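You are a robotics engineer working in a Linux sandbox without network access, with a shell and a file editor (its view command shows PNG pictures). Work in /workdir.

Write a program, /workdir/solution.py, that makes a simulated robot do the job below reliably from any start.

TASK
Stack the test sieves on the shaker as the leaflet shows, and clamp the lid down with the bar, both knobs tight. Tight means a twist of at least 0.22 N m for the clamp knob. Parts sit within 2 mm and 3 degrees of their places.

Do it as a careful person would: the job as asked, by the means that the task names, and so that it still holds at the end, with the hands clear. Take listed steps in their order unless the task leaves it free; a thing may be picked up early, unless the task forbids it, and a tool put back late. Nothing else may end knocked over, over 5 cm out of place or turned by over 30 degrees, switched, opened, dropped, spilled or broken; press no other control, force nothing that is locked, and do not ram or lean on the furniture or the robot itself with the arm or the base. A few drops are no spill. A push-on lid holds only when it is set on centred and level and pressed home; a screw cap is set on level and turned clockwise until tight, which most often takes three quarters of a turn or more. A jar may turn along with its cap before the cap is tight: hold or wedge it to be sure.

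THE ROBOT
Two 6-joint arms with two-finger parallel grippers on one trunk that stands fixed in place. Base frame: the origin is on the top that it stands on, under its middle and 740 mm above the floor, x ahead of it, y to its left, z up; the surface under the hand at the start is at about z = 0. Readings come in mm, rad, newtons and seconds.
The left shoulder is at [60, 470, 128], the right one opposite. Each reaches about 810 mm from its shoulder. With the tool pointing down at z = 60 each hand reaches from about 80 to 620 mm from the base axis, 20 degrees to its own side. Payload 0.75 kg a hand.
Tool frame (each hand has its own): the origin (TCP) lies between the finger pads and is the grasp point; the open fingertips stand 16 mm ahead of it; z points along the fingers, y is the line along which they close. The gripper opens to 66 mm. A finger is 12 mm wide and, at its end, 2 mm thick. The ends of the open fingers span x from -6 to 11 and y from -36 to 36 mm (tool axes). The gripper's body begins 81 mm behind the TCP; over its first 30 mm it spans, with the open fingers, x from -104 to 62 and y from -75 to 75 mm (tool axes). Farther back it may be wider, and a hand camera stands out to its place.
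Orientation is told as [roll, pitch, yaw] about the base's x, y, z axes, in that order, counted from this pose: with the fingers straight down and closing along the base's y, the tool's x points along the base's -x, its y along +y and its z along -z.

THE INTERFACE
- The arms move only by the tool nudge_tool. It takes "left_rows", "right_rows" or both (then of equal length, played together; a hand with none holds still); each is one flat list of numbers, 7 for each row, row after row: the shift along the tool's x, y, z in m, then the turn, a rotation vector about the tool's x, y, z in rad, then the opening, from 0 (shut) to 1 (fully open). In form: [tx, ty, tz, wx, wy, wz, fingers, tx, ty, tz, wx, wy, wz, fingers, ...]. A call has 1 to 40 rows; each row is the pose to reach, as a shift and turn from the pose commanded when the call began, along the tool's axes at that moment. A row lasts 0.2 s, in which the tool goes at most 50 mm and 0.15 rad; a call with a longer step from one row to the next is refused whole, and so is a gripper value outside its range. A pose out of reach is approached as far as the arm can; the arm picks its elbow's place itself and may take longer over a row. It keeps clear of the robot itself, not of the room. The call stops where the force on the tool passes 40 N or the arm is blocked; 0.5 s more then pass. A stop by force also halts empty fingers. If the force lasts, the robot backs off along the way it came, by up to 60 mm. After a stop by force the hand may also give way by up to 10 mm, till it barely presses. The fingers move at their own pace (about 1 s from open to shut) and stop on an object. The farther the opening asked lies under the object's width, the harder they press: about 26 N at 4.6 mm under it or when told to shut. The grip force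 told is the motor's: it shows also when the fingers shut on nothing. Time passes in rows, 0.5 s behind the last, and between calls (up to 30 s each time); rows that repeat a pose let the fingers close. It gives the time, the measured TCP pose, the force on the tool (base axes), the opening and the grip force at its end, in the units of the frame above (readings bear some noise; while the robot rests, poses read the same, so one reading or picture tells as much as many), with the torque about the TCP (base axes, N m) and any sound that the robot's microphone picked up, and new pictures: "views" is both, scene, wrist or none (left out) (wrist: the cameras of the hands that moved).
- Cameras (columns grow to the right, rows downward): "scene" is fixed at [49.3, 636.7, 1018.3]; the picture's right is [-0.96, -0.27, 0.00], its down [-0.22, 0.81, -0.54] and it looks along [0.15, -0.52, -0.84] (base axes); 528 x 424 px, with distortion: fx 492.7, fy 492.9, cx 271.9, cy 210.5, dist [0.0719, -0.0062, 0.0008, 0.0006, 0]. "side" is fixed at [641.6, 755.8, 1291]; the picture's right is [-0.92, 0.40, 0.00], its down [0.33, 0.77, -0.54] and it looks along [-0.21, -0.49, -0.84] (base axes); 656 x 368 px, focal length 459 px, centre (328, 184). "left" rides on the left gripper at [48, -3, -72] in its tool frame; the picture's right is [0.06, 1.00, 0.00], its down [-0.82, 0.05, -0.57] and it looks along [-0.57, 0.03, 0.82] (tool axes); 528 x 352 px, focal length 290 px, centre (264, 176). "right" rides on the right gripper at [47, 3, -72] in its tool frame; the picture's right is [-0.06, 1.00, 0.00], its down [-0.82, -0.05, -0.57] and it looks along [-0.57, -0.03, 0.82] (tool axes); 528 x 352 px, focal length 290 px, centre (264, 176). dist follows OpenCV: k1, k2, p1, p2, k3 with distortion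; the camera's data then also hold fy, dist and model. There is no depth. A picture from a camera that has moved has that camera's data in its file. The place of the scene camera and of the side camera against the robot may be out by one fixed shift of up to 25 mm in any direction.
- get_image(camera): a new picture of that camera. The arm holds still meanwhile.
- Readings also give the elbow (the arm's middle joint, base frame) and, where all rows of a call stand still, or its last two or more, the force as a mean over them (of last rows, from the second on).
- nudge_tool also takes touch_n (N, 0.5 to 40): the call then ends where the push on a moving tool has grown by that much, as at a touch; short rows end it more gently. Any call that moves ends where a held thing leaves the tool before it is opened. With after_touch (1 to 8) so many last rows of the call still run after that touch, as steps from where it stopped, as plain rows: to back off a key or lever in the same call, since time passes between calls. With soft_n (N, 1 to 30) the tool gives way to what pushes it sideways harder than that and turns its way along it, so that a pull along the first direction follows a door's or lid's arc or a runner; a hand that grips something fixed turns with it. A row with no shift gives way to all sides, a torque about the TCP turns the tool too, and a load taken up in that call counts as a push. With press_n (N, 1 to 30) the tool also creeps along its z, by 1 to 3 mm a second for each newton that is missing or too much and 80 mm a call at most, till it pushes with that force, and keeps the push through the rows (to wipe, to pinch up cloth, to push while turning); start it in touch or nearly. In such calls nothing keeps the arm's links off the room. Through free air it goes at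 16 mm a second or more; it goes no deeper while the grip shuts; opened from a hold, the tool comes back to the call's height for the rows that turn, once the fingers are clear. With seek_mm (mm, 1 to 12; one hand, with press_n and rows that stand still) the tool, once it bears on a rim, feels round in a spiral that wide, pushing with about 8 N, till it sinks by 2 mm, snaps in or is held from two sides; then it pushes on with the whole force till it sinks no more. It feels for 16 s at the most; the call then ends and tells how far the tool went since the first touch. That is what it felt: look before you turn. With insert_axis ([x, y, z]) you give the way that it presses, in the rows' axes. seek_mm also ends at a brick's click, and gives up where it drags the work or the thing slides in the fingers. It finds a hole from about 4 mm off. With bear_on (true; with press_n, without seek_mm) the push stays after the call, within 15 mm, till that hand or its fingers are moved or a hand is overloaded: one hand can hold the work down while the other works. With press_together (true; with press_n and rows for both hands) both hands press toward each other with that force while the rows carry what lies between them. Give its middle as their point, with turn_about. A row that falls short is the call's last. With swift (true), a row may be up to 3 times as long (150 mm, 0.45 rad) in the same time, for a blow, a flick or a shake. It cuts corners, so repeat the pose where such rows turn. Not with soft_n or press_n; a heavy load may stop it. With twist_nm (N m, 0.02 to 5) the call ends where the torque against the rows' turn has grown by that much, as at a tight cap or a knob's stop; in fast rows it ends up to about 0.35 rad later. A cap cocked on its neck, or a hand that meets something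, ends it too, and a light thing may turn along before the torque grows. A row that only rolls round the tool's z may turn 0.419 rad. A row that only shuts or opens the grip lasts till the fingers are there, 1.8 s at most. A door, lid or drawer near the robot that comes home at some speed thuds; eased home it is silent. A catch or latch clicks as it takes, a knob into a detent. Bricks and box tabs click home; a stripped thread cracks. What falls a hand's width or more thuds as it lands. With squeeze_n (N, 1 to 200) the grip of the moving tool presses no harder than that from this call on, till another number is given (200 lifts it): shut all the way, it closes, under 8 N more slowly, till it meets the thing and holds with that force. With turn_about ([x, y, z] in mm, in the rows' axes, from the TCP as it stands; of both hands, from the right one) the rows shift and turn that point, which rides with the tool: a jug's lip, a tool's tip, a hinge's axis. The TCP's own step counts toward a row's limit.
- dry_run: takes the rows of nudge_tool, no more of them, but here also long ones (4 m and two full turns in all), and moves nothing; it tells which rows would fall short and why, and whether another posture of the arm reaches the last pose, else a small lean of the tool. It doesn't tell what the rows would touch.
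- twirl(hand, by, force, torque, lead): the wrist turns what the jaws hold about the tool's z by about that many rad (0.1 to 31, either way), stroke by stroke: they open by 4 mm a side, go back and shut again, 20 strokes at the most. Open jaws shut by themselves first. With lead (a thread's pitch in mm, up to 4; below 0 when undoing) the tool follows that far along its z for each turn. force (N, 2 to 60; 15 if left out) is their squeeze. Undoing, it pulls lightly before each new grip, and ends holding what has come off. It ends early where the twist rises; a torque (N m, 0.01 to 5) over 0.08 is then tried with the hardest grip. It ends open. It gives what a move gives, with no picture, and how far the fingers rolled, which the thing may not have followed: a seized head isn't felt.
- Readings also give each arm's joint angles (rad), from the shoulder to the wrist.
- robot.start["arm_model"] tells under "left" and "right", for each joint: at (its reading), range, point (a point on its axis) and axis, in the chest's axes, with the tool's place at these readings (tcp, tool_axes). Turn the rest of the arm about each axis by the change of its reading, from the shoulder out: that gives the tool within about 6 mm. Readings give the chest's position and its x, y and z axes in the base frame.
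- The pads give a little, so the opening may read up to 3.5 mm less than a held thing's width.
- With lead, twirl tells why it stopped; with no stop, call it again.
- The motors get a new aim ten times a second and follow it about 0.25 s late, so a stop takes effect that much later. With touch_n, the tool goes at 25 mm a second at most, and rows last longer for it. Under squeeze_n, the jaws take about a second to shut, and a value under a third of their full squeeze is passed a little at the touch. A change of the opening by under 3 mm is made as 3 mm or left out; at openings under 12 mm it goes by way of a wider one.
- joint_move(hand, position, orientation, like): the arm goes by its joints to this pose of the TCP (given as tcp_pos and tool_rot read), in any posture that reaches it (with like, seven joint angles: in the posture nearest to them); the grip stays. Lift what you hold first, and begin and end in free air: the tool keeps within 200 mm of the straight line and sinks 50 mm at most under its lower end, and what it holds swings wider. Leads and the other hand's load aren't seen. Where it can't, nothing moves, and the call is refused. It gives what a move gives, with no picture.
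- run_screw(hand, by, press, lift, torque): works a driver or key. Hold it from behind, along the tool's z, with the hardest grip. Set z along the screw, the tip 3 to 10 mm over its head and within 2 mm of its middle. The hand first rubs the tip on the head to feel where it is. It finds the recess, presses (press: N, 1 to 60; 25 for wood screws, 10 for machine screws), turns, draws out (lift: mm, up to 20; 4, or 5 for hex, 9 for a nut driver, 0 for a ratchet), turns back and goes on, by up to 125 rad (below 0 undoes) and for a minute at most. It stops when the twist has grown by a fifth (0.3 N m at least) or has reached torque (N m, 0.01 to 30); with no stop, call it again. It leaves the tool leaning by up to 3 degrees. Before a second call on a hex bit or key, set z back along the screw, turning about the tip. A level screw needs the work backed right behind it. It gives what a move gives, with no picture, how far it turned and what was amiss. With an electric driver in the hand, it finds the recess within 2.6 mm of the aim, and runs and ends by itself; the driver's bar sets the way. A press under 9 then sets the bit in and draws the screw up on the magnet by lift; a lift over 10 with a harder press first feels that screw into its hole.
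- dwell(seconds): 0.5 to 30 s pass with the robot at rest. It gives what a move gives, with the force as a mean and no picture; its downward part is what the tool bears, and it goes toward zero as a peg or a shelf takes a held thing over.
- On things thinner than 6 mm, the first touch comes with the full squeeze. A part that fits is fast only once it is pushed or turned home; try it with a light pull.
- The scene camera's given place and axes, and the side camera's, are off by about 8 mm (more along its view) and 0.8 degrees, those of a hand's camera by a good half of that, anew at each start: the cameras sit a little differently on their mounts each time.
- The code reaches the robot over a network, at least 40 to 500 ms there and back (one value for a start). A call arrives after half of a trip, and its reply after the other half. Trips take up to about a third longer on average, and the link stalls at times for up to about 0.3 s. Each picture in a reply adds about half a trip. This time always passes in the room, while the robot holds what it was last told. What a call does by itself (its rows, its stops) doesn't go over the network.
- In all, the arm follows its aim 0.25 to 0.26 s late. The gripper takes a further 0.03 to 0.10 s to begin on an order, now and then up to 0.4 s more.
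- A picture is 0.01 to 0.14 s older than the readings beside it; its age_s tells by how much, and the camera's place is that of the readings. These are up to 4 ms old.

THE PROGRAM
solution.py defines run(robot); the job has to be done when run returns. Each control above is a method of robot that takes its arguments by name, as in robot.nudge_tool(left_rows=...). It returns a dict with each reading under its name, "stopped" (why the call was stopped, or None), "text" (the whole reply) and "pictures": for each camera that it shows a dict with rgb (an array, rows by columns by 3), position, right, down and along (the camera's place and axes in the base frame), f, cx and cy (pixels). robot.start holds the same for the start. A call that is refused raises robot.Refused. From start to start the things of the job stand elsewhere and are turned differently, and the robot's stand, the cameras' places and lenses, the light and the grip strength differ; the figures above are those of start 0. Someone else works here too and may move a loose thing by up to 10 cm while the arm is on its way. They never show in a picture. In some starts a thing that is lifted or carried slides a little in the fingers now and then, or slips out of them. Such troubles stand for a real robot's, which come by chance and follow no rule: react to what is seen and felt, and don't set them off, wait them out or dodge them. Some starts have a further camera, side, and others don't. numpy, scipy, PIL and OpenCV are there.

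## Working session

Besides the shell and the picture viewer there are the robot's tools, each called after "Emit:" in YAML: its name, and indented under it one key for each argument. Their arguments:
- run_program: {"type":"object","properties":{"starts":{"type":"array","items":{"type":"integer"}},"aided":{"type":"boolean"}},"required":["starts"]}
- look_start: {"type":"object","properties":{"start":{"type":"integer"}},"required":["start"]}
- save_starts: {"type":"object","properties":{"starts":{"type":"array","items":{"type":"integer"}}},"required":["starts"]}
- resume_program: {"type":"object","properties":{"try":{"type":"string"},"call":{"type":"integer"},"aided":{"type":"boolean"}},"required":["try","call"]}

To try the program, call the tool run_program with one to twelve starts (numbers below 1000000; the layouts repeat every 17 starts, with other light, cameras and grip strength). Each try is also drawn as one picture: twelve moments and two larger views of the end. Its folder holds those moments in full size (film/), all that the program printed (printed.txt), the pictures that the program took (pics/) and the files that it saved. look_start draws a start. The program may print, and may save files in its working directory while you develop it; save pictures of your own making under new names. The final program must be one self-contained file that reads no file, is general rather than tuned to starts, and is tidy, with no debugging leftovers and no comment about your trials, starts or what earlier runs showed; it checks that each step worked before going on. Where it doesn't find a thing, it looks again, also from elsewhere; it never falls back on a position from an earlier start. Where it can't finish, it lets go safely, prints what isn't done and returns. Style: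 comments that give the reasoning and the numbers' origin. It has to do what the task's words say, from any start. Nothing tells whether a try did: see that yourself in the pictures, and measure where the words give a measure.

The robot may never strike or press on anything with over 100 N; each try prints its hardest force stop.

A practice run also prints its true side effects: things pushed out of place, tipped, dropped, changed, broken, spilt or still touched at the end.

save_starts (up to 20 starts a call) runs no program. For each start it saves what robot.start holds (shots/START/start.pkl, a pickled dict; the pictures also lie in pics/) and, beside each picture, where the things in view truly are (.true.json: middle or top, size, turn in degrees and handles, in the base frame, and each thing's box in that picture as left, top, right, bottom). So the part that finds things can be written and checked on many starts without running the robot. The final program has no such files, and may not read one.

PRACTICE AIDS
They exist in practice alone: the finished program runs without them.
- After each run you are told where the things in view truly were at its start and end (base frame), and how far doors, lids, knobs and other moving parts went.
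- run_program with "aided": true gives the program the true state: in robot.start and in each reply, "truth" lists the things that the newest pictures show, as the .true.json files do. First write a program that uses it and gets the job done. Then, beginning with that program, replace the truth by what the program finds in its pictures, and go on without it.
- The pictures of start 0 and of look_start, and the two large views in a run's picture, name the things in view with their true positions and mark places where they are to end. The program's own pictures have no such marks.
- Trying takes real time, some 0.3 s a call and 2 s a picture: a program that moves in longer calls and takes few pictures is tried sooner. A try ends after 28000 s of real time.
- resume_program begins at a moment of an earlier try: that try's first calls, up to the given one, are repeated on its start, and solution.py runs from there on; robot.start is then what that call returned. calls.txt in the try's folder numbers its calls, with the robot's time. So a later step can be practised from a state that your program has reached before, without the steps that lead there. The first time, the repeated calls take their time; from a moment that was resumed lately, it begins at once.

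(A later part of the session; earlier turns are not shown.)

```bash
cd /workdir; cat src/g_cell.py; cat dev/harness.py
```

```text
# ---------------------------------------------------------------- getting about and finding things

SHAKER_SOLIDS = [Prism((0, 0), PLATE_Z, half=BODY_HALF), Prism((0, 0), RING_TOP, RING_OUTER),
                 Prism((0, 0), 8.0, half=(14, 138))]  # the last: the tabs that it is screwed down by
POSTS = [Prism((0, y), STUD_TOP, POST_RADIUS) for y in (-POST_Y, POST_Y)]
UNKNOWN_BENCH = layer(Tent.top + 3)  # before the survey, the tallest thing, the leaflet, may be anywhere


def combinations(*values):
    return [grid.ravel() for grid in np.meshgrid(*values)]


def poses_facing(arm, target, distances, rolls=(0,)):
    """Hand poses from all round whose camera sees the target just over the fingertips."""
    yaw, pitch, roll, distance = combinations(np.radians(np.arange(-180, 180, 15)), np.radians(np.arange(-40, 36, 15)),
                                              np.radians(rolls), distances)
    camera = arm.camera_in_hand()
    R = hand_axes(yaw, pitch, roll)
    return Pose(target - np.einsum("nij,nj->ni", R, camera.p + distance[:, None] * (camera.R @ unit(np.array([0, -0.2, 1])))), R)


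def at_ease(arm, q):
    """Joint angles that leave room for corrections and keep the wrist away from its singular, straight posture."""
    return (arm.chain.slack(q) > 0.06) & (np.abs(np.nan_to_num(q[..., 3])) < 1.3) & (np.nan_to_num(q[..., 4]) > 0.35)


class Cell:
    """The two arms, and what is known about the bench."""

    def __init__(self, robot):
        self.robot = robot
        self.arms = [Arm(robot, "left"), Arm(robot, "right")]
        self.dishes = [Pan("pan")] + [Sieve(name, *paint) for name, paint in SIEVE_PAINTS.items()]
        self.lid, self.bar, self.knobs = Lid("lid"), Bar("bar"), [Knob("knob"), Knob("knob")]
        self.parts = self.dishes + [self.lid, self.bar] + self.knobs
        self.map, self.furniture = BenchMap(), [UNKNOWN_BENCH]

    @property
    def stack_top(self):
        return max([part.pose.p[2] + part.height for part in self.dishes + [self.lid] if part.placed], default=0.0)

    def other(self, arm):
        return self.arms[arm is self.arms[0]]

    def solids(self, arm, but=()):
        """Everything that this arm has to keep clear of while the other one is parked."""
        mast, hand = arm.base().p, self.other(arm).pose_at(HOME).p
        solids = [Prism(mast, 1e3, 20), Prism(mast, 70, 48), Prism(hand, 1e3, 110, low=hand[2] - 20)]
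        for each in self.arms:
            solids += [Prism(each.shoulder, 22, 105), Prism(each.shoulder, 160, 65)]
        return solids + SHAKER_SOLIDS + POSTS + self.furniture + [
            solid for part in self.parts if part.pose and part not in but for solid in part.solids()]

    def travel(self, arm, q, pace=ROW_MM):
        """Take the arm to these joint angles round whatever is in the way."""
        load = None
        if arm.held:
            load = arm.held.balls()
            load[:, :3] = arm.hold(load[:, :3])
        # Parts get moved about by others, so all of the bench counts as covered with them.
        solids = [solid for solid in self.solids(arm) if solid.top > Dish.height + 3] + [layer(Dish.height)]
        way = next(filter(None, (find_route(arm, q, solids, load, margin) for margin in (18, 14, 10, 6))), None)
        trouble = "there is no free way" if way is None else next(filter(None, (arm.swing(each, pace) for each in way)), None)
        if trouble:
            arm.shunned.append(q)
            raise Setback("the %s arm was held up: %s" % (arm.name, trouble))

    def park(self, arm):
        if np.abs(arm.q - HOME)[:5].max() > 0.1:
            self.travel(arm, np.r_[HOME[:5], np.clip(arm.q[5], -1.5, 1.5)])

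    def take_turn(self, arm):
        """Only one arm is out over the bench at a time."""
        self.park(self.other(arm))

    # -- the shaker, and with it the arms' calibration

    def first_sight(self, arm):
        """Look across the middle of the bench, from one place after another, until the shaker shows."""
        side = arm.chain.sign
        arm.calibration[BASE][:2] = (-330, 0)  # for now, the middle of what both arms reach
        for x, y, yaw, pitch in ((230, -170, 1.0, -0.17), (330, -220, 1.57, -0.1), (180, -260, 0.7, -0.1),
                                 (200, -100, 0.6, -0.2), (420, -200, 2.1, -0.1), (200, -60, 1.2, -0.3)):
            self.travel(arm, arm.chain.inverse(Pose([x, y * side, 325], hand_axes(yaw * side, pitch))))
            view = arm.look()
            fit = find_shaker(view, 320, np.radians(np.arange(-90, 90, 10)))
            if fit:
                arm.sightings.append(Sighting(view, fit))
                level = Pose(fit.pose.p * [1, 1, 0], turn(2, fit.pose.yaw()))
                arm.calibration[BASE] = (level.inverse() @ arm.base()).minus(Pose())
                recalibrate(arm)
                return
        raise Failure("the %s hand's camera doesn't find the shaker" % arm.name)

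    def calibrate(self, arm, count):
        """Sight the shaker count more times, each from the posture most unlike those before."""
        poses = poses_facing(arm, 90 * UP, (190, 240, 290, 340), (-20, 0, 20))
        tried = [sighting.view.q for sighting in arm.sightings]
        wanted = len(tried) + count
        for _ in range(2 * count + 2):
            q = arm.angles_for(poses)
            q = q[at_ease(arm, q)]
            q = q[arm_clearance(arm, q, self.solids(arm) + [layer(Dish.height)], arm.width) > (20 if UNKNOWN_BENCH in self.furniture else 40)]
            if len(arm.sightings) >= wanted or not len(q):
                break
            # The wrist's last joint has the widest range and says least about the rest.
            tried.append(q[np.linalg.norm((q[:, None] - tried) * [2, 2, 1.5, 1, 1.5, 0.5], axis=-1).min(1).argmax()])
            self.travel(arm, tried[-1])
            view = arm.look()
            fit = find_shaker(view, 80, (0, -0.1, 0.1))
            say(arm.name, len(q), tried[-1], fit and tw(fit.pose.minus(Pose())))  #DBG
            if fit:
                arm.sightings.append(Sighting(view, fit))
                recalibrate(arm)
        if len(arm.sightings) < wanted - 1:
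            raise Failure("too few sightings of the shaker to calibrate the %s arm" % arm.name)
        recalibrate(arm, 3)
        say(arm.name, 'cal', np.degrees(arm.calibration[ZERO]), arm.calibration[6:9], np.degrees(arm.calibration[9:12]), arm.calibration[12:15], np.degrees(arm.calibration[15:]))  #DBG
        note('cal', name=arm.name, c=arm.calibration.copy())  #DBG

    # -- the parts on the bench

    def work_area(self):
        """Spots on the bench, 25 mm apart, that lie ahead of the robot and in reach of an arm."""
        spots = flat_grid((0, 0), 800, 25, 0).reshape(-1, 3)
        x, y, _ = self.arms[0].base().inverse()(spots).T
        out = np.min([np.linalg.norm((spots - arm.shoulder)[:, :2], axis=1) for arm in self.arms], 0)
        return spots[(out > 150) & (out < 660) & (x > 20) & (x < 620) & (np.abs(y) < 660)]

    def sweep(self, arm, spots, weights):
        """Yield pictures from above, each from the posture that shows most of the spots' weight, and lower that."""
        waist, out, roll, pitch = combinations(np.arange(-0.5, 1.3, 0.2), (190, 290, 390, 470),
                                               np.radians(np.arange(-135, 181, 45)), np.radians([0, 17, 34]))
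        way = arm.chain.sign * waist
        place = arm.chain.shoulder * [1, 1, 0] + np.c_[out * np.cos(way), out * np.sin(way), np.full(len(out), 330)]
        self.take_turn(arm)
        q = arm.chain.inverse(Pose(place, hand_axes(way + roll, pitch)))
        q = q[at_ease(arm, q)]
        q = q[arm_clearance(arm, q, self.solids(arm), FULL_OPENING) > 20]
        view, shows = arm.sightings[0].view, []
        # A spot counts only with a sieve's breadth of free picture round it, and seen from above.
        roomy = cv2.erode(view.free, disc(45))
        for camera in arm.pose_at(q) @ arm.camera_in_hand():
            uv = np.clip(np.rint(view.pixels(spots, camera)).astype(int), 0, np.array(roomy.shape[::-1]) - 1)
            shows.append((roomy[uv[:, 1], uv[:, 0]] > 0) & (unit(camera.p - spots)[:, 2] > 0.75)
                         & ~behind_column(camera.p, spots, (0, 0), 90, max(self.stack_top, 60))
                         & ~behind_column(camera.p, spots, arm.shoulder[:2], 100, 400))
        shows = np.array(shows)
        while True:
            # Of postures that show about as much, take the nearest.
            best = (shows @ weights * (1 - 0.02 * np.abs(q - arm.q).max(1))).argmax()
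            self.take_turn(arm)
            if arm.opening < FULL_OPENING:
                arm.grip(FULL_OPENING)
            self.travel(arm, q[best])
            weights[shows[best]] *= 0.1
            yield arm.look()

    def notice(self, view):
        """Bring what is known of the loose parts up to date with a picture.  Returns those that it shows."""
        shown = []
        for part in self.parts:
            if part.placed or part is view.arm.held:
                continue
            if part.pose:
                fit = part.fit_lying(view, part.pose)
                if part.proven(view, fit):
                    # A glimpse of an edge of it says less than what is known already.
                    part.pose = fit.pose if fit.in_view > 0.5 else part.pose
                    shown.append(part)
                    continue
                if view.mean_at(view.tones.bare, part.pose(part.footprint())) > 0.75:
                    say('   gone', part.name)  #DBG
                    part.lose(part.pose.p)
                elif fit.in_view < 0.6:
                    continue
            others = [solid for solid in self.solids(view.arm, but=[part])
                      if not isinstance(solid, Patches) and solid is not UNKNOWN_BENCH]
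            # A fallen part may lie on the shaker, on the stack or against another part, but not inside them.
            fits = [fit for fit in part.fits_in(view, (PLATE_Z, self.stack_top)) if part.proven(view, fit, new=True)
                    and gaps(fit.pose(np.array([[0, 0, 12]])), others) > (0 if part.askew else part.radius - 12)]
            if fits:
                part.pose = max(fits, key=lambda fit: fit.share).pose
                say('   found', part.name, part.pose.p, part.pose.lean())  #DBG
                shown.append(part)
        self.map.add(view)
        self.map.explain([solid for part in shown for solid in part.solids()], 40)
        return shown

    def survey(self):
        """Calibrate both arms on the shaker, and find the parts and whatever else stands on the bench."""
        for arm in self.arms:
            arm.swing(HOME)
        for arm in self.arms:
            self.take_turn(arm)
            self.first_sight(arm)
            self.calibrate(arm, 5)
            spots = self.work_area()
            own_side = arm.base().inverse()(spots)[:, 1] * arm.chain.sign < 60
            views = list(islice(self.sweep(arm, spots, own_side.astype(float)), 6))
            # Seen from up there, most of any picture is bare bench.
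            arm.bench_colour = np.median([np.median(view.image[view.free > 0], 0) for view in views], 0)
            for view in views:
                self.notice(view)
        for part in self.parts:
            if not part.pose:
                self.search(part)
        self.map.explain(SHAKER_SOLIDS, 50)
        # Next to the robot there are only its own feet and the bench's edge.
        self.map.explained |= self.arms[0].base().inverse()(self.map.grid)[..., 0] < 180
        self.furniture = self.map.furniture()
        # Now that the tall things are known, the hands can come down to where they will work.
        for arm in self.arms[::-1]:
            self.take_turn(arm)
            self.calibrate(arm, 4)

    def search(self, part):
        """Look for a part, first round where it last was, then all over the bench with both arms in turn.

        If that fails, a fair likeness will do: the hand looks at it closely before it grasps.
        """
        spots = self.work_area()
        for strictness in (1.0, 0.8):
            weights = np.ones(len(spots))
            if part.last_seen is not None:
                weights += 300 * np.exp(-0.5 * (np.linalg.norm((spots - part.last_seen)[:, :2], axis=1) / 90) ** 2)
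            middle = weights @ spots / weights.sum()
            for arm in 2 * sorted(self.arms, key=lambda arm: np.linalg.norm(arm.shoulder - middle)):
                for view in islice(self.sweep(arm, spots, weights), 4):
                    part.strictness = strictness
                    self.notice(view)
                    part.strictness = 1.0
                    if part.pose:
                        return
        raise Failure("the %s is nowhere to be seen" % part.name)

# ---- development harness
import pickle, time, traceback
np.set_printoptions(precision=2, suppress=True, linewidth=220)
NOTES = []; JOB = []
SPY = None
def say(*a):
    a = [round(float(x), 2) if isinstance(x, (float, np.floating)) else x for x in a]
    print('[%d]' % (len(SPY.log) - 1 if SPY else 0), *a, file=open('say.txt', 'a'))
def note(tag, **k):
    NOTES.append((tag, len(SPY.log) - 1 if SPY else 0, k))
def tw(t): return np.r_[t[:3], np.degrees(t[3:])]
class Spy:
    def __init__(s, robot):
        global SPY
        s.robot = robot; s.start = robot.start; s.Refused = robot.Refused; s.log = [('start', {}, robot.start)]; SPY = s
    def __getattr__(s, name):
        def call(**k):
            o = getattr(s.robot, name)(**k)
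            s.log.append((name, k, o))
            odd = [(a, b) for a, b in o.items() if 'reach' in a or 'sound' in a]
            if o.get('stopped') or odd: say('   !!', name, o.get('stopped'), odd)
            return o
        return call
    def save(s):
        L = []
        for n, k, o in s.log:
            o = dict(o)
            if o.get('pictures'):
                o['pictures'] = {c: dict(p, rgb=cv2.imencode('.png', np.asarray(p['rgb']))[1]) for c, p in o['pictures'].items()}
            L.append((n, k, o))
        pickle.dump((L, NOTES), open('log.pkl', 'wb'))
_run = run
def run(robot):
    spy = Spy(robot); t = time.process_time()
    try:
        _run(spy)
    except Exception:
        say(traceback.format_exc()); print(traceback.format_exc().splitlines()[-1])
        if JOB: checkpoint(JOB[0], 'failure')
    finally:
        say('cpu', time.process_time() - t, 'time', spy.log[-1][2].get('time_s')); spy.save()
import zlib, io, os
class _P(pickle.Pickler):
    def persistent_id(s, o):
        if isinstance(o, Spy): return 'robot'
        if o is UNKNOWN_BENCH: return 'UNKNOWN_BENCH'
        if isinstance(o, type) and globals().get(o.__name__) is o and o.__module__ == Pose.__module__: return o.__name__
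        if isinstance(o, (Tones, Overhead)) or isinstance(o, np.ndarray) and o.shape == (352, 528, 3): return 'none'
class _U(pickle.Unpickler):
    def persistent_load(s, p): return SPY if p == 'robot' else None if p == 'none' else globals()[p]
def checkpoint(job, tag=''):
    b = io.BytesIO(); _P(b).dump(job); n = len(SPY.log) - 1
    open('ckpt_%d.z' % n, 'wb').write(zlib.compress(b.getvalue(), 1)); say('checkpoint', tag, n)
def restore(path):
    return _U(io.BytesIO(zlib.decompress(open(path, 'rb').read()))).load()
```

```bash
cd /workdir; cat src/a_geom.py src/b_arm.py
```

```text
from functools import cached_property, partial
from itertools import islice

import cv2
import numpy as np
from scipy.optimize import least_squares
from scipy.sparse.csgraph import dijkstra
from scipy.spatial.transform import Rotation

# ---------------------------------------------------------------- poses

UP = np.array([0.0, 0.0, 1.0])
FINGERS_DOWN = np.diag([-1.0, 1.0, -1.0])  # the tool's axes at roll = pitch = yaw = 0


class Failure(Exception):
    """A step did not work; the text says which."""


class Setback(Failure):
    """A failure after which it is worth beginning the step anew."""


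def turn(axis, angle):
    """Rotation matrices about x (0), y (1) or z (2), for one angle or an array of them."""
    angle = np.asarray(angle, float)
    i, j = (axis + 1) % 3, (axis + 2) % 3
    m = np.zeros(angle.shape + (3, 3))
    m[..., axis, axis] = 1.0
    m[..., i, i] = m[..., j, j] = np.cos(angle)
    m[..., j, i] = np.sin(angle)
    m[..., i, j] = -np.sin(angle)
    return m


def from_rotvec(w):
    return Rotation.from_rotvec(w).as_matrix()


def to_rotvec(m):
    return Rotation.from_matrix(m).as_rotvec()


def unit(v):
    return v / (np.linalg.norm(v, axis=-1, keepdims=True) + 1e-12)


class Pose:
    """A place p (mm) and axes R (columns), or an array of such."""

    def __init__(self, p=(0, 0, 0), R=np.eye(3)):
        p, R = np.asarray(p, float), np.asarray(R, float)
        shape = np.broadcast_shapes(p.shape[:-1], R.shape[:-2])
        self.p, self.R = np.broadcast_to(p, shape + (3,)), np.broadcast_to(R, shape + (3, 3))

    def __matmul__(self, other):
        return Pose(self.p + np.einsum("...ij,...j->...i", self.R, other.p), self.R @ other.R)

    def __getitem__(self, index):
        return Pose(self.p[index], self.R[index])

    def __call__(self, points):
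        """Points (n, 3) of this frame, in the outer one."""
        return self.p[..., None, :] + points @ np.swapaxes(self.R, -1, -2)

    def inverse(self):
        back = np.swapaxes(self.R, -1, -2)
        return Pose(-np.einsum("...ij,...j->...i", back, self.p), back)

    def shifted(self, by):
        return Pose(self.p + by, self.R)

    def moved(self, twist):
        """Shifted by twist[:3] and turned in place by twist[3:], both in outer axes."""
        return Pose(self.p + twist[:3], from_rotvec(twist[3:]) @ self.R)

    def minus(self, other):
        """The twist that takes other to this pose."""
        return np.concatenate([self.p - other.p, to_rotvec(self.R @ np.swapaxes(other.R, -1, -2))], -1)

    def lean(self):
        """Degrees between its z and the vertical."""
        return np.degrees(np.arccos(min(1.0, abs(self.R[2, 2]))))

    def yaw(self):
        return np.arctan2(self.R[1, 0], self.R[0, 0])


def yawed(angle):
    return Pose(R=turn(2, angle))


def hand_axes(yaw, pitch=0.0, roll=0.0):
    """Axes of a hand that points down; a negative pitch swings the fingers the way its camera looks."""
    return turn(2, yaw) @ turn(1, pitch) @ turn(0, roll) @ FINGERS_DOWN


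# ---------------------------------------------------------------- the arms

FULL_OPENING = 66.0
JOINTS = [0, 1, 3, 4, 5, 6]  # the third of the seven told angles is always 0
WAIST_LIMIT, ELBOW_LIMIT = 1.33, 2.58  # beyond these the controller holds the arm off the robot's body
HOME = np.array([0.0, -0.335, 1.585, 0.0, 1.9, 0.0])  # straight ahead of its shoulder, the TCP 326 mm up
# Half of each joint's dead band, measured by stepping it to and fro (degrees).
DEAD_BAND = np.radians([0.14, 0.9, 0.35, 0.08, 0.12, 0.08])
DROOP = np.radians([0, -0.6, 0, 0, 0, 0])  # the shoulder hangs this far under its aim
ROW_MM, ROW_RAD = 30.0, 0.11  # top pace: leaves room under a row's limits for the dead-band jumps

# An arm's calibration: joint zeros (6), the hand camera's error (6), the base's pose in the
# shaker's frame (6), and the give of shoulder, elbow and wrist per metre of overhang (3).
ZERO, MOUNT, BASE, GIVE = slice(0, 6), slice(6, 12), slice(12, 18), slice(18, 21)
# Spread of each before any picture, after the robot's description.  The waist's zero is the
# same thing as a turn of the base, and the base's x, y and yaw are wholly open.
CALIBRATION_SPREAD = np.array([1e-4, 0.015, 0.015, 0.08, 0.03, 0.08, 4, 4, 4, 0.007, 0.007, 0.007,
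                               300, 300, 1.5, 0.003, 0.003, 0.5, 0.01, 0.01, 0.01])


class Chain:
    """Nominal kinematics of one arm, sized from robot.start["arm_model"]."""

    def __init__(self, start, name):
        model = start["arm_model"][name]
        points, axes = np.array(model["point"]), np.array(model["axis"])
        self.sign = np.sign(axes[0, 2])  # the left arm's waist and roll joints count the other way
        self.shoulder = points[1] + start["chest position"]
        self.upper = np.linalg.norm(points[3] - points[1])
        self.fore = np.linalg.norm(points[5] - points[3])
        self.hand = np.linalg.norm(model["tcp"] - points[5])
        reach = points[3] - points[1]
        waist = self.sign * model["at"][0]
        # The upper arm is cranked: at a reading of 0 it already leans forward by this much.
        self.crank = np.arctan2(reach[0] * np.cos(waist) + reach[1] * np.sin(waist), reach[2]) - model["at"][1]
        self.low, self.high = np.array(model["range"])[JOINTS].T
        self.high[[0, 2]] = WAIST_LIMIT, ELBOW_LIMIT

    def links(self, q):
        """Elbow, wrist and tool pose for joint angles (..., 6)."""
        s = self.sign
        R = turn(2, s * q[..., 0]) @ turn(1, q[..., 1] + self.crank)
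        elbow = self.shoulder + self.upper * R[..., 2]
        R = R @ turn(1, q[..., 2] - self.crank)
        wrist = elbow + self.fore * R[..., 2]
        R = R @ turn(2, s * q[..., 3]) @ turn(1, q[..., 4])
        return elbow, wrist, Pose(wrist + self.hand * R[..., 2], R @ turn(2, s * q[..., 5]))

    def forward(self, q):
        return self.links(q)[2]

    def inverse(self, pose):
        """Elbow-up joint angles for a pose or an array of them; NaN where it is too far."""
        s = self.sign
        w = pose.p - self.hand * pose.R[..., 2] - self.shoulder
        waist, out = np.arctan2(w[..., 1], w[..., 0]), np.hypot(w[..., 0], w[..., 1])
        cos = (out ** 2 + w[..., 2] ** 2 - self.upper ** 2 - self.fore ** 2) / (2 * self.upper * self.fore)
        bend = np.arccos(np.where(np.abs(cos) < 1, cos, np.nan))
        lean = np.arctan2(out, w[..., 2]) - np.arctan2(self.fore * np.sin(bend), self.upper + self.fore * np.cos(bend))
        m = np.swapaxes(turn(2, waist) @ turn(1, lean + bend), -1, -2) @ pose.R
        return np.stack([s * waist, lean - self.crank, bend + self.crank, s * np.arctan2(m[..., 1, 2], m[..., 0, 2]),
                         np.arccos(np.clip(m[..., 2, 2], -1, 1)), s * np.arctan2(m[..., 2, 1], -m[..., 2, 0])], -1)

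    def jacobian(self, q):
        return self.forward(q + 1e-5 * np.eye(6)).minus(self.forward(q)).T / 1e-5

    def slack(self, q):
        """How far (rad) the nearest joint is from its end, a straight elbow counting as one."""
        ends = np.minimum(q - self.low, self.high - q).min(-1)
        return np.nan_to_num(np.minimum(ends, (q[..., 2] - self.crank) / 3), nan=-1.0)


class Arm:
    """One arm: where it truly is, given its calibration, and how to get it somewhere exactly.

    Joint angles q are always the motors'; poses are true ones, in the shaker's frame.
    """

    def __init__(self, robot, name):
        self.robot, self.name = robot, name
        self.chain = Chain(robot.start, name)
        self.calibration = np.zeros(21)
        self.sightings = []  # pictures of the shaker that the calibration rests on
        self.bench_colour = BENCH_GREEN  # as this hand's camera shows it
        self.read(robot.start)
        self.mount = self.told_pose(robot.start).inverse() @ told_camera(robot.start["pictures"][name])
        self.opening = FULL_OPENING
        self.aim = self.q.copy()  # the joint angles that stand commanded
        self.droop = DROOP.copy()  # aim minus reading, friction apart
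        self.band = DEAD_BAND.copy()
        self.shunned = []  # postures that it lately failed to get to, or to work from
        self.held, self.hold = None, None  # the Part in the fingers, and its pose in the tool's frame

    # -- where it is

    def told_pose(self, reply):
        return Pose(reply[self.name + "_tcp_pos"], hand_axes(*reply[self.name + "_tool_rot"][::-1]))

    def read(self, reply):
        """Take the joint angles from a reply; the told TCP pose has noise of its own and halves theirs."""
        q = np.array(reply[self.name + "_joint angles"])[JOINTS]
        weight = np.array([5.0] * 3 + [1300.0] * 3)  # 0.2 mm and 0.75 mrad of noise
        system = np.vstack([self.chain.jacobian(q) * weight[:, None], 1400 * np.eye(6)])
        gap = self.told_pose(reply).minus(self.chain.forward(q)) * weight
        self.q = q + np.linalg.lstsq(system, np.r_[gap, np.zeros(6)], rcond=None)[0]
        self.width = reply[self.name + "_width"]
        self.reply = reply

    def joint_error(self, q, calibration):
        """True minus read joint angles."""
        pitch = np.cumsum(q[..., [1, 2, 4]], -1) + [self.chain.crank, 0, 0]
        overhang = np.cumsum((np.sin(pitch) * [0.3, 0.3, 0.12])[..., ::-1], -1)[..., ::-1]
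        error = np.zeros(q.shape) + calibration[ZERO]
        error[..., [1, 2, 4]] += calibration[GIVE] * overhang
        return error

    def base(self, calibration=None):
        return Pose().moved((self.calibration if calibration is None else calibration)[BASE])

    def pose_at(self, q, calibration=None):
        calibration = self.calibration if calibration is None else calibration
        return self.base(calibration) @ self.chain.forward(q + self.joint_error(q, calibration))

    def camera_in_hand(self, calibration=None):
        return self.mount.moved((self.calibration if calibration is None else calibration)[MOUNT])

    def angles_for(self, pose):
        true = self.chain.inverse(self.base().inverse() @ pose)
        return true - self.joint_error(true - self.calibration[ZERO], self.calibration)

    @property
    def pose(self):
        return self.pose_at(self.q)

    @property
    def shoulder(self):
        return self.base()(self.chain.shoulder[None])[0]

    # -- moving

    def send(self, aims, **options):
        """Command the joint aims one after the other.  Returns why they were cut short, or None."""
        aims = np.vstack([self.aim, aims])
        poses = self.chain.forward(aims)
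        steps = poses[1:].minus(poses[:-1])
        # A row may go 50 mm and 0.15 rad: split what is longer.
        pieces = 1 + np.maximum(np.linalg.norm(steps[:, :3], axis=1) / 42, np.linalg.norm(steps[:, 3:], axis=1) / 0.135)
        aims = np.vstack([np.linspace(a, b, int(n) + 1)[1:] for a, b, n in zip(aims, aims[1:], pieces)])
        while len(aims):
            poses = self.chain.forward(self.aim).inverse() @ self.chain.forward(aims)
            turns = Rotation.from_matrix(poses.R)
            # A call's turns must stay under half a circle, or they would run the other way round.
            count = min(40, int(np.argmax(np.r_[turns.magnitude() > 2.8, True])))
            rows = np.c_[poses.p / 1000, turns.as_rotvec(), np.full(len(aims), self.opening / FULL_OPENING)]
            try:
                reply = self.robot.nudge_tool(**{self.name + "_rows": rows[:count].ravel().tolist()}, **options)
            except self.robot.Refused as refusal:
                return "refused: %s" % refusal
            self.read(reply)
            self.aim, aims = aims[count - 1], aims[count:]
            trouble = reply["stopped"] or next((reply[key] for key in reply if "out of reach" in key), None)
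            if trouble:  # after a stop, the controller aims at about where the arm is
                self.aim, self.droop = self.q.copy(), DROOP.copy()
            if self.held and not self.opening and ("left the tool" in str(trouble) or not self.grips(self.held)):
                part, self.held = self.held, None
                part.lose((self.pose @ self.hold).p, askew=True)
                raise Setback("the %s slipped out of the fingers" % part.name)
            if trouble:
                return trouble
        return None

    def grips(self, part):
        """Whether the shut fingers stand as far apart as the part is thick, give or take what the pads yield."""
        return max(0.7, part.thickness - 6) < self.width < part.thickness + 4

    def follow(self, path, rest=2, learn=True, **options):
        """Run through the joint angles of path, each joint aimed one dead band ahead of its motion.

        With learn, the way is through free air, so that what is missed at its end is droop or friction.
        """
        aims, last, way = [], self.q, np.zeros(6)
        for q in path:
            way = np.clip(way + (q - last) / np.radians(0.2), -1, 1)
            aims.append(q + self.droop + way * self.band)
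            last = q
        # Left aimed ahead, a joint would creep on for seconds; aimed at the middle of its band, it stands.
        trouble = self.send(np.array(aims + [aims[-1]] * rest + [last + self.droop]), **options)
        if learn and not trouble:
            miss = np.clip(last - self.q, -0.02, 0.02)
            self.droop = np.clip(self.droop + 0.4 * miss, DROOP - 0.04, DROOP + 0.04)
            self.band = np.clip(self.band + 0.15 * miss * way * (np.abs(way) == 1), 0.5 * DEAD_BAND, 1.6 * DEAD_BAND)
        return trouble

    def eased(self, angles_along, pace):
        """Joint angles, one set a row, along a curve over 0..1: gentle at both ends, at most pace mm a row."""
        poses = self.chain.forward(angles_along(np.linspace(0, 1, 13)))
        steps = poses[1:].minus(poses[:-1])
        rows = 12 * max(np.linalg.norm(steps[:, :3], axis=1).max() / pace,
                        np.linalg.norm(steps[:, 3:], axis=1).max() / ROW_RAD)
        speed = np.ones(int(np.ceil(rows)) + 2)
        speed[0] = speed[-1] = 0.35
        speed[1] = speed[-2] = 0.7
        return angles_along(np.cumsum(speed) / speed.sum())

    def swing(self, q, pace=ROW_MM):
        """Go to the joint angles q, all joints in step."""
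        first = self.q
        return self.follow(self.eased(lambda t: first + t[:, None] * (q - first), pace))

    def slide(self, pose, pace=10.0, **options):
        """Go to the pose in a straight line."""
        first = self.pose
        twist = pose.minus(first)

        def along(t):
            q = self.angles_for(Pose(first.p + t[:, None] * twist[:3], from_rotvec(t[:, None] * twist[3:]) @ first.R))
            # A stretched arm may start just outside what the model reaches: go by the joints there.
            return np.where(np.isnan(q), self.q + t[:, None] * (self.angles_for(pose) - self.q), q)

        if self.chain.slack(self.angles_for(pose)) <= 0:
            return "out of reach"
        return self.follow(self.eased(along, pace), **options)

    def settle(self, pose, within=0.5, tries=6, pace=10.0):
        """Slide to the pose and correct until it is met.  True if it is.

        Height gets three times the tolerance: it is the coarsest axis, and contact ends a descent anyway.
        """
        for _ in range(tries):
            if self.slide(pose, pace):
                return False
            miss = self.pose.minus(pose)
            if max(np.hypot(*miss[:2]), abs(miss[2]) / 3, 50 * np.linalg.norm(miss[3:])) < within:
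                return True
        return False

    def grip(self, opening, **options):
        """Set the fingers' opening (mm); a row that does only that lasts until they are there."""
        self.opening = opening
        return self.send(np.array([self.aim] * 3), **options)

    def look(self):
        return View(self, self.robot.get_image(camera=self.name)["pictures"][self.name])


def told_camera(picture):
    axes = np.array([picture["right"], picture["down"], picture["along"]]).T
    return Pose(picture["position"], Rotation.from_matrix(axes).as_matrix())
```

```bash
cd /workdir; for d in runs/027_*; do echo == $d; grep -E "twists|SETBACK|cpu|Traceback|!!" $d/say.txt | grep -v "torque" | cut -c1-200 | tail -14; done; ls runs/027_start25
```

```text
== runs/027_start17
[451]    twists [0.   0.17 0.16 0.23 0.22 0.3  0.34 0.41 0.39 0.4  0.27 0.36 0.36 0.37 0.14 0.18 0.2  0.25]
[577]    twists [0.   0.27 0.24 0.23 0.14 0.14 0.17 0.15 0.01 0.21 0.19 0.3  0.39 0.31 0.45 0.45]
[619]    twists [0.   0.25 0.29 0.24 0.27 0.05 0.07 0.21 0.29 0.36 0.37 0.43 0.41]
[689]    twists [0.   0.29 0.34 0.39 0.4  0.43 0.34 0.35 0.45 0.39 0.24 0.29 0.28 0.13 0.09 0.16 0.19 0.33 0.32 0.4  0.37 0.43 0.33 0.18 0.19 0.2  0.29]
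[692] cpu 38.36 time 1757.0
== runs/027_start18
[410]    twists [0.   0.15 0.13 0.05 0.23 0.18 0.24 0.29 0.24 0.35 0.34 0.43 0.57]
[567]    twists [0.   0.12 0.2  0.23 0.3  0.31 0.4  0.37 0.36 0.38 0.32 0.25 0.26 0.19 0.16 0.21 0.29 0.43 0.44]
[588]    twists [0.   0.43 0.42]
[619]    twists [0.   0.22 0.09 0.28 0.33 0.45 0.51]
[623] cpu 42.85 time 1585.4
== runs/027_start21
[286] SETBACK the bar is not where it was
[494]    twists [0.   0.05 0.16 0.12 0.17 0.25 0.27 0.26 0.39 0.4  0.39 0.39 0.47]
[612]    twists [0.   0.14 0.2  0.23 0.3  0.31 0.26 0.29 0.24 0.2  0.2  0.36 0.48]
[635]    twists [0.   0.46 0.5 ]
[656]    twists [0.   0.46 0.46]
[660] cpu 44.3 time 1863.6
== runs/027_start22
[111] SETBACK the purple sieve is not where it was
[433]    twists [0.   0.11 0.15 0.18 0.23 0.27 0.31 0.34 0.4  0.46]
[548]    twists [0.   0.12 0.16 0.19 0.3  0.34 0.32 0.38 0.41 0.47]
[582]    twists [0.   0.27 0.23 0.07 0.12 0.23 0.27 0.44 0.47]
[621]    twists [0.   0.27 0.28 0.3  0.29 0.25 0.23 0.16 0.29 0.44 0.5 ]
[624] cpu 41.36 time 1567.5
== runs/027_start25
[169]    !! nudge_tool stopped in row 6 (left hand): the held thing left the tool; the commanded pose is now the measured one []
[169] SETBACK the blue sieve slipped out of the fingers
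[448]    twists [0.   0.16 0.19 0.25 0.28 0.31 0.28 0.33 0.36 0.32 0.31 0.24 0.19 0.18 0.31 0.33 0.44 0.53]
[552]    twists [0.   0.25 0.25 0.27 0.32 0.42 0.43]
[582]    twists [0.   0.01 0.21 0.35 0.37 0.5 ]
[613]    twists [0.   0.27 0.22 0.13 0.26 0.29 0.45 0.53]
[616] cpu 38.83 time 1474.7
== runs/027_start26
[549]    twists [0.   0.25 0.18 0.23 0.19 0.16 0.12 0.12 0.15 0.26 0.3  0.4  0.46]
[686]    twists [0.   0.02 0.14 0.05 0.23 0.29 0.26 0.36 0.33 0.34 0.51]
[706]    twists [0.   0.45 0.45]
[746]    twists [0.   0.32 0.36 0.3  0.21 0.13 0.09 0.12 0.09 0.27 0.39 0.36 0.51]
[750] cpu 49.25 time 1764.4
== runs/027_start31
[447]    twists [0.   0.19 0.24 0.21 0.32 0.36 0.36 0.23 0.31 0.29 0.27 0.26 0.1  0.14 0.25 0.46 0.51]
[568]    twists [0.   0.19 0.01 0.13 0.1  0.14 0.29 0.32 0.25 0.34 0.33 0.39 0.52]
[597]    twists [0.   0.2  0.32 0.43 0.39 0.56]
[619]    twists [0.   0.51 0.51]
[622] cpu 40.49 time 1534.8
== runs/027_start32
[493]    twists [0.   0.08 0.08 0.17 0.11 0.23 0.31 0.27 0.42 0.47]
[634]    twists [0.   0.19 0.23 0.27 0.28 0.41 0.35 0.47 0.51]
[670]    twists [0.   0.35 0.29 0.26 0.25 0.14 0.26 0.41 0.51]
[706]    twists [0.   0.35 0.29 0.3  0.23 0.19 0.18 0.32 0.43 0.51]
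[709] cpu 47.37 time 1922.2
calls.txt
ckpt_105.z
ckpt_134.z
ckpt_158.z
ckpt_198.z
ckpt_222.z
ckpt_247.z
ckpt_268.z
ckpt_292.z
ckpt_317.z
ckpt_346.z
ckpt_450.z
ckpt_476.z
ckpt_554.z
ckpt_615.z
ckpt_80.z
film
film.png
log.pkl
pics
printed.txt
say.txt
solution.py
```

```bash
cd /workdir; cat src/f_parts.py
```

```text
# ---------------------------------------------------------------- the parts
# Sizes (mm) are from fits to close hand-camera pictures.  A part's frame lies under its middle, z up.

class Overhead:
    """A picture's tones as seen from straight above, for things about 16 mm over a level."""

    CELL = 2.0

    def __init__(self, view, level=0.0):
        self.view, eye = view, view.camera.p
        reach = min(420, 1.3 * (eye[2] - level))
        middle = eye + np.clip(view.on_plane(view.centre, level) - eye, -0.35 * reach, 0.35 * reach)
        self.grid = flat_grid(middle, reach, self.CELL, level + 16)
        self.uv = view.pixels(self.grid)
        # Seen flatter than 35 degrees, things smear too much for flat templates.
        self.seen = (view.sees(self.uv) & (unit(eye - self.grid)[..., 2] > 0.57)).astype(np.float32)

    def ring(self, tone, inner, outer, least=0.7, unseen=0.0):
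        """The mean of a tone over a ring (mm) round each cell, where at least so much of the ring is seen."""
        mean = disc_mean(sample(tone, self.uv), self.seen, inner / self.CELL, outer / self.CELL, least)
        return np.nan_to_num(mean, nan=unseen)

    def poses(self, score, least):
        return [Pose(self.grid[at] - 16 * UP) for at in peaks_of(score, least, 30 / self.CELL)[:4]]


TILTS = (0, -10, 10, -20, 20, -30, 30)  # of the hand about its closing line, which leaves the pads upright
TIP_CORNERS = np.array([[-3.5, 0, 16], [8.0, 0, 16]])
PAD_MIDDLE = np.array([2.8, 0, 9.0])  # of the part of the pads that touches


def pinches(place, yaw=0.0, touch=PAD_MIDDLE):
    """Hand poses at each tilt with a point of the pads over a place and the fingertips' lowest corner at its height."""
    R = hand_axes(yaw, np.radians(TILTS))
    return Pose(place - np.c_[(R @ touch)[:, :2], (R @ TIP_CORNERS.T)[:, 2].min(1)], R)


def close_by(eye):
    """1 if the eye is near enough to a part for its small features to show (a pixel under 0.6 mm), else 0."""
    return int(np.linalg.norm(eye) < 175)


def radius_at(height, eye, points):
    """How far from a part's axis the rays from the eye to the points cross a height."""
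    return np.linalg.norm((eye + (points - eye) * (height - eye[2]) / (points[:, 2:] - eye[2]))[:, :2], axis=1)


class Part:
    """A loose part.  Its pose is None while it isn't known where it lies."""

    radius = height = 0.0
    thickness, gape = 0.0, 20.0  # between the pads, and by how much they open wider
    engagement = 0.0  # how far it drops over or into what it is set on
    seated_within = 4.0  # mm of its place's height: half of what it would stand too high otherwise
    best_tilt = 0  # of the hand that holds it
    turns = np.radians(np.arange(0, 360, 10))  # about its own z, after which it is as before
    lies_at, spread = 0.0, np.array([15, 15, 1.5, 0.006, 0.006, 1e-4])  # its height on the bench; that pose's doubt
    # What a fit has to reach: the share of its edges found, the agreement of its faces, the bare bench round it.
    # Each lies between what the part itself gives and what the leaflet's drawings or other parts give.
    proof = (0.0, 0.0, 0.0)

    def __init__(self, name):
        self.name, self.pose, self.placed = name, None, False
        self.last_seen, self.askew = None, False  # askew: it has fallen or is cocked, and may lie anyhow
        self.strictness = 1.0  # the part of the proof that is asked for

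    def lose(self, place, askew=False):
        self.pose, self.placed, self.last_seen, self.askew = None, False, place, askew or self.askew

    @property
    def opening(self):
        return self.thickness + self.gape

    def likeness(self, view):
        return None

    def fit(self, view, guess, spread, within, starts=(None,)):
        """Its best pose in the picture, looked for within so many mm of the guess, or of each of other starts."""
        reach = np.clip(within * view.f / np.linalg.norm(guess.p - view.camera.p), 3, 24)
        reaches, likeness = np.geomspace(reach, 2, 3 + int(reach / 4)), self.likeness(view)
        return best_of(fit_shape(view, self.edges, guess, spread, reaches, likeness, start) for start in starts)

    def fit_askew(self, view, guess, tilt):
        """Its pose about a guess, where it may be off its level, and tipped any way by about tilt (rad)."""
        spread = np.r_[self.spread[:2], 40 * tilt, tilt, tilt, self.spread[5]]
        tipped = [guess.moved(np.r_[tilt * (20 * out + 30 * UP), tilt * along]) for _, along, out in zip(*circle(1, 0, 6))]
        return best_of(self.fit(view, guess, spread, within, [guess] + tipped) for within in (2.5, 6))

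    def fit_lying(self, view, guess):
        """Its pose about a guess: on the bench or, if it may be askew and that fits clearly better, tipped."""
        # Heights from afar are vague, so they are not carried over.
        lying = Pose(guess.p * [1, 1, 0] + self.lies_at * UP, turn(2, guess.yaw()))
        starts = [guess] + [lying.shifted(by * UP) for by in {-self.lies_at, self.lies_at}]
        flat = best_of(self.fit(view, lying, self.spread, within, starts) for within in (3, 9))
        tipped = self.askew and self.fit_askew(view, guess, 0.15)
        return tipped if tipped and tipped.score > 1.15 * flat.score else flat

    def fits_in(self, view, levels):
        """Its poses wherever the picture shows something like it: on the bench or, if it fell, at any of the levels."""
        levels = [level for level in levels if level < view.camera.p[2] - 80 and self.askew]
        return [self.fit_lying(view, guess) for level in {0, *levels} for guess in self.candidates(view.overhead(level))]

    def agreement(self, view, pose):
        """How well (0 to 1) the worst of its faces in view shows the tone that it would have at this pose."""
        shown = (view.mean_at(tone, pose(points), None) for points, tone in self.faces(view))
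        return min((value for value in shown if value is not None), default=0.0)

    def bench_round(self, view, pose):
        """The share of bare bench just outside its outline."""
        edges = self.edges(pose.inverse()(view.camera.p[None])[0])
        return view.mean_at(view.tones.bare, pose(edges.points + 9 * edges.out)[:edges.first_run])

    def proven(self, view, fit, new=False):
        """Whether the fit shows this part.  Less will do where it is expected; elsewhere it also has to stand free."""
        say('     ', self.name, fit.pose.p, 'lean', fit.pose.lean(), 'share', fit.share, 'iv', fit.in_view, 'ag', self.agreement(view, fit.pose), 'br', self.bench_round(view, fit.pose), 'new' * new) if VERBOSE else 0  #DBG
        in_view, share, agreement, bench = (self.strictness * np.array([0.75, *self.proof]) if new else
                                            (0.4, 0.8 * self.proof[0], 0.7 * self.proof[1], -1))
        return (fit.in_view > in_view and fit.share > share and self.agreement(view, fit.pose) > agreement
                and (self.askew or self.bench_round(view, fit.pose) > bench))

    def pinched(self, hold):
        """Where the closing pads push it, from this pose in the tool's frame."""
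        return hold.shifted([0, -hold(np.array([[0, 0, self.height - 5]]))[0, 1], 0])

    def footprint(self):
        return np.vstack([circle(share * self.radius, 0, 12)[0] for share in (0.4, 0.85)])

    def balls(self):
        """Balls (x, y, z, radius) that fill it."""
        return np.c_[circle(self.radius - 12, self.height / 2, 10)[0], np.full(10, self.height / 2)]

    def solids(self):
        axis = self.pose.R[:, 2]
        middle = self.pose.p + axis * self.height / 2
        flat, aslant = abs(axis[2]), np.hypot(*axis[:2])
        return [Prism(middle, middle[2] + flat * self.height / 2 + aslant * self.radius, self.radius + aslant * 3)]


class Dish(Part):
    """The pan or a sieve: a 20 mm wall on a tapered skirt that drops into the one below."""

    radius, inner, height, thickness, engagement = 40.2, 38.1, 27.0, 2.5, 7.0
    floor_radius, floor = 34.0, 8.6
    pinch_radius = 38.6  # a little inside the wall's middle, for the inner pad bridges its curve
    seated_within = 2.2  # resting on the rim below, a dish is 4 mm too high and leans by 6 degrees or more
    best_tilt = 20  # with the camera raised by this, the whole rim is in the picture

    def inside(self, eye, radius, height, cue, count):
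        """As much of a circle down inside it as shows over the rim and past the ledge round the floor."""
        points, along, out = circle(radius, height, count)
        shows = radius_at(self.height, eye, points) < self.inner - 1.5
        shows &= (height >= self.floor) | (radius_at(self.floor, eye, points) < self.floor_radius - 1)
        return points[shows], along[shows], -out[shows], cue

    def grasps(self):
        # It is wider than the hand opens, so its wall is pinched, with the tips 4 mm over the mesh.
        both = [pinches(np.array([0, side * self.pinch_radius, 14.0])) for side in (-1, 1)]
        return Pose(np.vstack([each.p for each in both]), np.vstack([each.R for each in both]))

    def pinched(self, hold):
        x, y, _ = hold(np.array([[0, 0, self.height - 6]]))[0]
        return hold.shifted([PAD_MIDDLE[0] - x, np.sign(y) * self.pinch_radius - y, 0])


class Pan(Dish):
    proof = (0.78, 0.65, 0.5)

    def edges(self, eye):
        # Its polished outside mirrors the bench, so only the rim shows and, from close by, the floor.
        near = 60 * close_by(eye)
        return Edges((*circle(self.radius, self.height, 96), ANY), (*circle(self.inner, self.height, near), ANY),
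                     self.inside(eye, self.floor_radius, self.floor, ANY, near))

    def faces(self, view):
        # Its rim tells it from a sieve, and its middle from the lid, whose knob may look pale under a lamp.
        pale = view.tones.pale
        tones = {7: pale * (1 - 0.7 * view.tones.black), 20: pale, 30: pale, 37: pale}
        return [(circle(radius, self.height, 24)[0], tone) for radius, tone in tones.items()]

    def candidates(self, overhead):
        tones = overhead.view.tones
        score = (overhead.ring(tones.pale, 0, 34) - 2 * overhead.ring(tones.dark, 0, 18)
                 - overhead.ring(1 - tones.bare, 48, 58, 0.4, 1))
        return overhead.poses(score, 0.35)


class Sieve(Dish):
    proof = (0.33, 0.42, 0.3)

    def __init__(self, name, hue, saturation):
        super().__init__(name + " sieve")
        self.hue, self.saturation = hue, saturation

    def likeness(self, view):
        return view.tones.hued(self.hue, self.saturation)

    def edges(self, eye):
        # Where the glossy outside faces the eye, it shows now the paint and now the bench: leave that out.
        points, along, out = circle(self.radius, self.height, 96)
        away = out @ eye < self.radius + 0.05 * eye[2]
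        lip = circle(self.inner, self.height, 96)
        behind = radius_at(self.floor, eye, lip[0])
        over_mesh, over_wall = behind < self.floor_radius - 1, behind > self.inner + 2
        # From close by, the mesh's edge shows, the corner behind the ledge, and through the mesh the skirt's foot.
        within = (self.floor_radius, self.floor, COLOUR), (37.1, 10, ANY), (33.6, 0.3, ANY)
        return Edges((points[away], along[away], out[away], COLOUR),
                     (lip[0][over_mesh], lip[1][over_mesh], -lip[2][over_mesh], COLOUR),
                     (*(each[over_wall][::2] for each in lip), DARK),
                     *(self.inside(eye, *each, 60 * close_by(eye)) for each in within))

    def faces(self, view):
        paint = self.likeness(view)
        # From afar the rim is a pixel wide and blurred: take the best of the pixels about it.
        return [(circle(38.7, self.height, 36)[0], cv2.dilate(paint, np.ones((3, 3), np.uint8))),
                (circle(12, 17, 12)[0], 1 - paint)]

    def candidates(self, overhead):
        paint = self.likeness(overhead.view)
        score = overhead.ring(paint, 35, 42, 0.55) - overhead.ring(paint, 0, 20, 0.3) - overhead.ring(paint, 56, 62, 0.3)
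        return overhead.poses(score, 0.22)


class Lid(Part):
    radius, height, thickness, engagement, disc_top = 40.0, 26.0, 24.0, 7.0, 10.0
    seated_within, proof = Dish.seated_within, (0.7, 0.65, 0.6)

    def grasps(self):
        return pinches((self.disc_top + 3) * UP)

    def edges(self, eye):
        points, along, out, cue = drum_outline(eye, self.radius, 8.5, 9.5, ANY, 96)
        clear = ~behind_column(eye, points, (0, 0), self.thickness / 2 + 1, self.height + 1)
        return Edges((points[clear], along[clear], out[clear], cue),
                     drum_outline(eye, self.thickness / 2, self.disc_top, self.height, DARK, 36))

    def faces(self, view):
        return [(circle(32, self.disc_top, 24)[0], view.tones.pale), (circle(7, self.height, 12)[0], view.tones.black)]

    def candidates(self, overhead):
        tones = overhead.view.tones
        score = (np.minimum(overhead.ring(tones.pale, 20, 34), overhead.ring(tones.black, 0, 10))
                 - overhead.ring(1 - tones.bare, 48, 58, 0.4, 1))
        return overhead.poses(score, 0.3)


class Knob(Part):
    radius, height, thickness, engagement, boss, bore = 17.8, 20.0, 36.0, 1.0, 6.0, 4.2
    proof = (0.76, 0.5, 0.6)
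    turned = 0.0  # rad that the hand has given it since it was set on its stud

    def grasps(self):
        return pinches((self.boss + 1) * UP, touch=PAD_MIDDLE * UP)  # on the wrist's axis, to be turned by it

    def edges(self, eye):
        # From close by its bore shows, which still places it where its outline is lost against the black bar.
        return Edges(drum_outline(eye, self.radius, self.boss, self.height, DARK, 60),
                     (*circle(self.bore, self.height, 36 * close_by(eye)), ANY))

    def faces(self, view):
        return [(circle(radius, self.height, 16)[0], view.tones.black) for radius in (8, 14)]

    def candidates(self, overhead):
        tones = overhead.view.tones
        score = (np.minimum(overhead.ring(tones.black, 0, 16), overhead.ring(tones.bare, 26, 34, 0.5))
                 - overhead.ring(tones.black, 24, 30, 0.5))
        return overhead.poses(score, 0.45)


class Bar(Part):
    """It lies along its own y, as it does on the posts."""

    half, height, hole = (15.0, 95.0), 12.0, 5.0
    radius, thickness, engagement = half[0], 2 * half[0], STUD_TOP - POST_SHOULDER
    turns = np.array([0, np.pi])
    lies_at, spread = 7.0, np.array([15, 15, 7, 0.06, 0.06, 0.1])  # it may lie on its rest, or lean on it
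    proof = (0.8, 0.4, 0.3)

    def grasps(self):
        # Off the bench its height is less sure, but there is room for the fingertips to go deeper.
        return pinches((2.5 if self.pose.p[2] < 4 else 0.5) * UP, np.pi / 2)

    def edges(self, eye):
        runs = []
        for axis, count in ((0, 48), (1, 14)):
            for side in (-1, 1):
                out, along = side * np.eye(3)[axis], np.eye(3)[1 - axis]
                line = out * self.half[axis] + np.linspace(-0.95, 0.95, count)[:, None] * along * self.half[1 - axis]
                runs.append((line + (0 if out @ eye > self.half[axis] else self.height) * UP, along, out, BLACK))
        holes = [(*circle(self.hole, self.height, 16 * close_by(eye), (0, y)), ANY) for y in (-POST_Y, POST_Y)]
        return Edges(*runs, *holes)

    def faces(self, view):
        dark, green = view.tones.dark, view.tones.green
        on, off = np.maximum(dark, 0.6 * (1 - green)), 1 - dark * (1 - green)  # under a lamp it is pale, but not green
        # Lines across it, just inside and outside its ends, show whether it has been pushed lengthwise.
        lines = [((x, -88), (x, 88), on) for x in (-9, 9)]
        lines += [((-9, side * y), (9, side * y), tone) for side in (-1, 1) for y, tone in ((89, on), (112, off))]
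        return [(np.linspace([*first, self.height], [*last, self.height], 30), tone) for first, last, tone in lines]

    def candidates(self, overhead):
        dark, seen = sample(overhead.view.tones.dark, overhead.uv)[::2, ::2].copy(), overhead.seen[::2, ::2].copy()
        x, y = np.meshgrid(*[np.arange(-112, 113, 2 * overhead.CELL)] * 2, indexing="ij")
        yaws, scores = np.radians(np.arange(0, 180, 6)), []
        for yaw in yaws:
            across, along = np.abs(np.cos(yaw) * x + np.sin(yaw) * y), np.abs(np.cos(yaw) * y - np.sin(yaw) * x)
            on, beside, beyond = (masked_mean(dark, seen, kernel, least) for kernel, least in (
                ((across < 13) & (along < 93), 0.7), ((np.abs(across - 30) < 6) & (along < 93), 0.4),
                ((across < 13) & (np.abs(along - 106) < 6), 0.25)))
            scores.append(np.nan_to_num(on - beside - 0.3 * beyond))
        return [Pose(overhead.grid[::2, ::2][at] - 10 * UP, turn(2, yaws[np.argmax(scores, 0)[at]]))
                for at in peaks_of(np.max(scores, 0), 0.6, 12)[:3]]

    def footprint(self):
        return np.array([[x, y, 0] for x in (-12, 12) for y in np.linspace(-90, 90, 13)])

    def balls(self):
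        return np.array([[x, y, 6, 8] for x in (-8, 8) for y in np.linspace(-88, 88, 11)])

    def solids(self):
        ends = self.pose(np.array([[0, side * self.half[1], self.height] for side in (-1, 1)]))[:, 2]
        return [Prism(self.pose.p, ends.max(), half=self.half, yaw=self.pose.yaw(), low=ends.min() - self.height)]


# The leaflet's order from the pan up, finest mesh first, with the hue (degrees) and
# saturation of each sieve's paint as Tones counts them.
SIEVE_PAINTS = {"purple": (-64, 0.55), "yellow": (76, 1.0), "blue": (-111, 0.8), "red": (33, 1.1),
                "green": (163, 0.55), "orange": (52, 1.1)}
VERBOSE = True  #DBG


# ---------------------------------------------------------------- the bench's map

class BenchMap:
    """Where pictures have shown bare bench, and from that, what else stands on it."""

    def __init__(self):
        self.grid = flat_grid((0, 0), MAP_HALF, MAP_CELL, 0)
        self.bare, self.pale, self.seen = np.zeros((3,) + self.grid.shape[:2], np.float32)
        self.explained = np.zeros(self.seen.shape, bool)  # by the robot, the shaker, or a part that lies or lay there

    def shown(self, view):
        """The cells that the picture shows from well above, and their pixels."""
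        eye, uv = view.camera.p, view.pixels(self.grid)
        seen = view.sees(uv) & (unit(eye - self.grid)[..., 2] > 0.55)
        for y in (-POST_Y, POST_Y):  # the polished posts mirror the bench and would pass for it
            seen[seen] = ~behind_column(eye, self.grid[seen], (0, y), POST_RADIUS + 2, STUD_TOP)
        return seen, uv

    def add(self, view):
        seen, uv = self.shown(view)
        # Seen past a tall thing from one side, a cell is bare though that thing hides it from another.
        self.bare = np.maximum(self.bare, seen * cv2.blur(sample(view.tones.bare, uv), (3, 3)))
        self.pale += seen * sample(view.tones.pale, uv)
        self.seen += seen

    def explain(self, solids, within):
        self.explained |= gaps(self.grid + 5 * UP, solids) < within

    def leaflet(self):
        """The Tent whose front foot best parts bare bench from paper, with bare bench at its ends; or None."""
        seen = ((self.seen > 0) & ~(self.explained & (self.bare < 0.5))).astype(np.float32)
        paper = (self.pale / np.maximum(self.seen, 1) * (1 - self.bare)).astype(np.float32)
        x, y = np.meshgrid(*[np.arange(-260, 261, MAP_CELL)] * 2, indexing="ij")
        best, tent = 0.0, None
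        for yaw in np.radians(np.arange(-24, 25, 2)):
            back, along = np.cos(yaw) * x + np.sin(yaw) * y, np.abs(np.cos(yaw) * y - np.sin(yaw) * x) - Tent.half_length
            before = masked_mean(self.bare, seen, (np.abs(back + 10) < 10) & (along < 0), 0.2)
            behind = masked_mean(paper - self.bare, seen, (np.abs(back - 12) < 12) & (along < 0), 0.2)
            beside = masked_mean(self.bare, seen, (np.abs(back - 20) < 20) & (np.abs(along - 15) < 15), 0.2)
            score = np.nan_to_num(before + behind + np.nan_to_num(beside) - 1.7)
            at = np.unravel_index(score.argmax(), score.shape)
            if score[at] > best:
                best, tent = score[at], Tent(Pose(self.grid[at], turn(2, yaw)))
        say('tent', best, tent and tent.back.inverse().p, tent and np.degrees(tent.back.inverse().yaw()))  #DBG
        return tent

    def furniture(self):
        """The leaflet, and any other unexplained thing of a jar's breadth, which is taken to be as tall as it."""
        tent = self.leaflet()
        strange = (self.seen > 0) & (self.bare < 0.5) & ~self.explained
        if tent:
            strange &= gaps(self.grid, [tent]) > 40
        # A 65 mm disc fits into a jar, but not into the bar's flat rest or the cable.
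        strange = cv2.morphologyEx(strange.astype(np.uint8), cv2.MORPH_OPEN, disc(13))
        return [Patches(strange > 0, Tent.top)] + ([tent] if tent else [])
```

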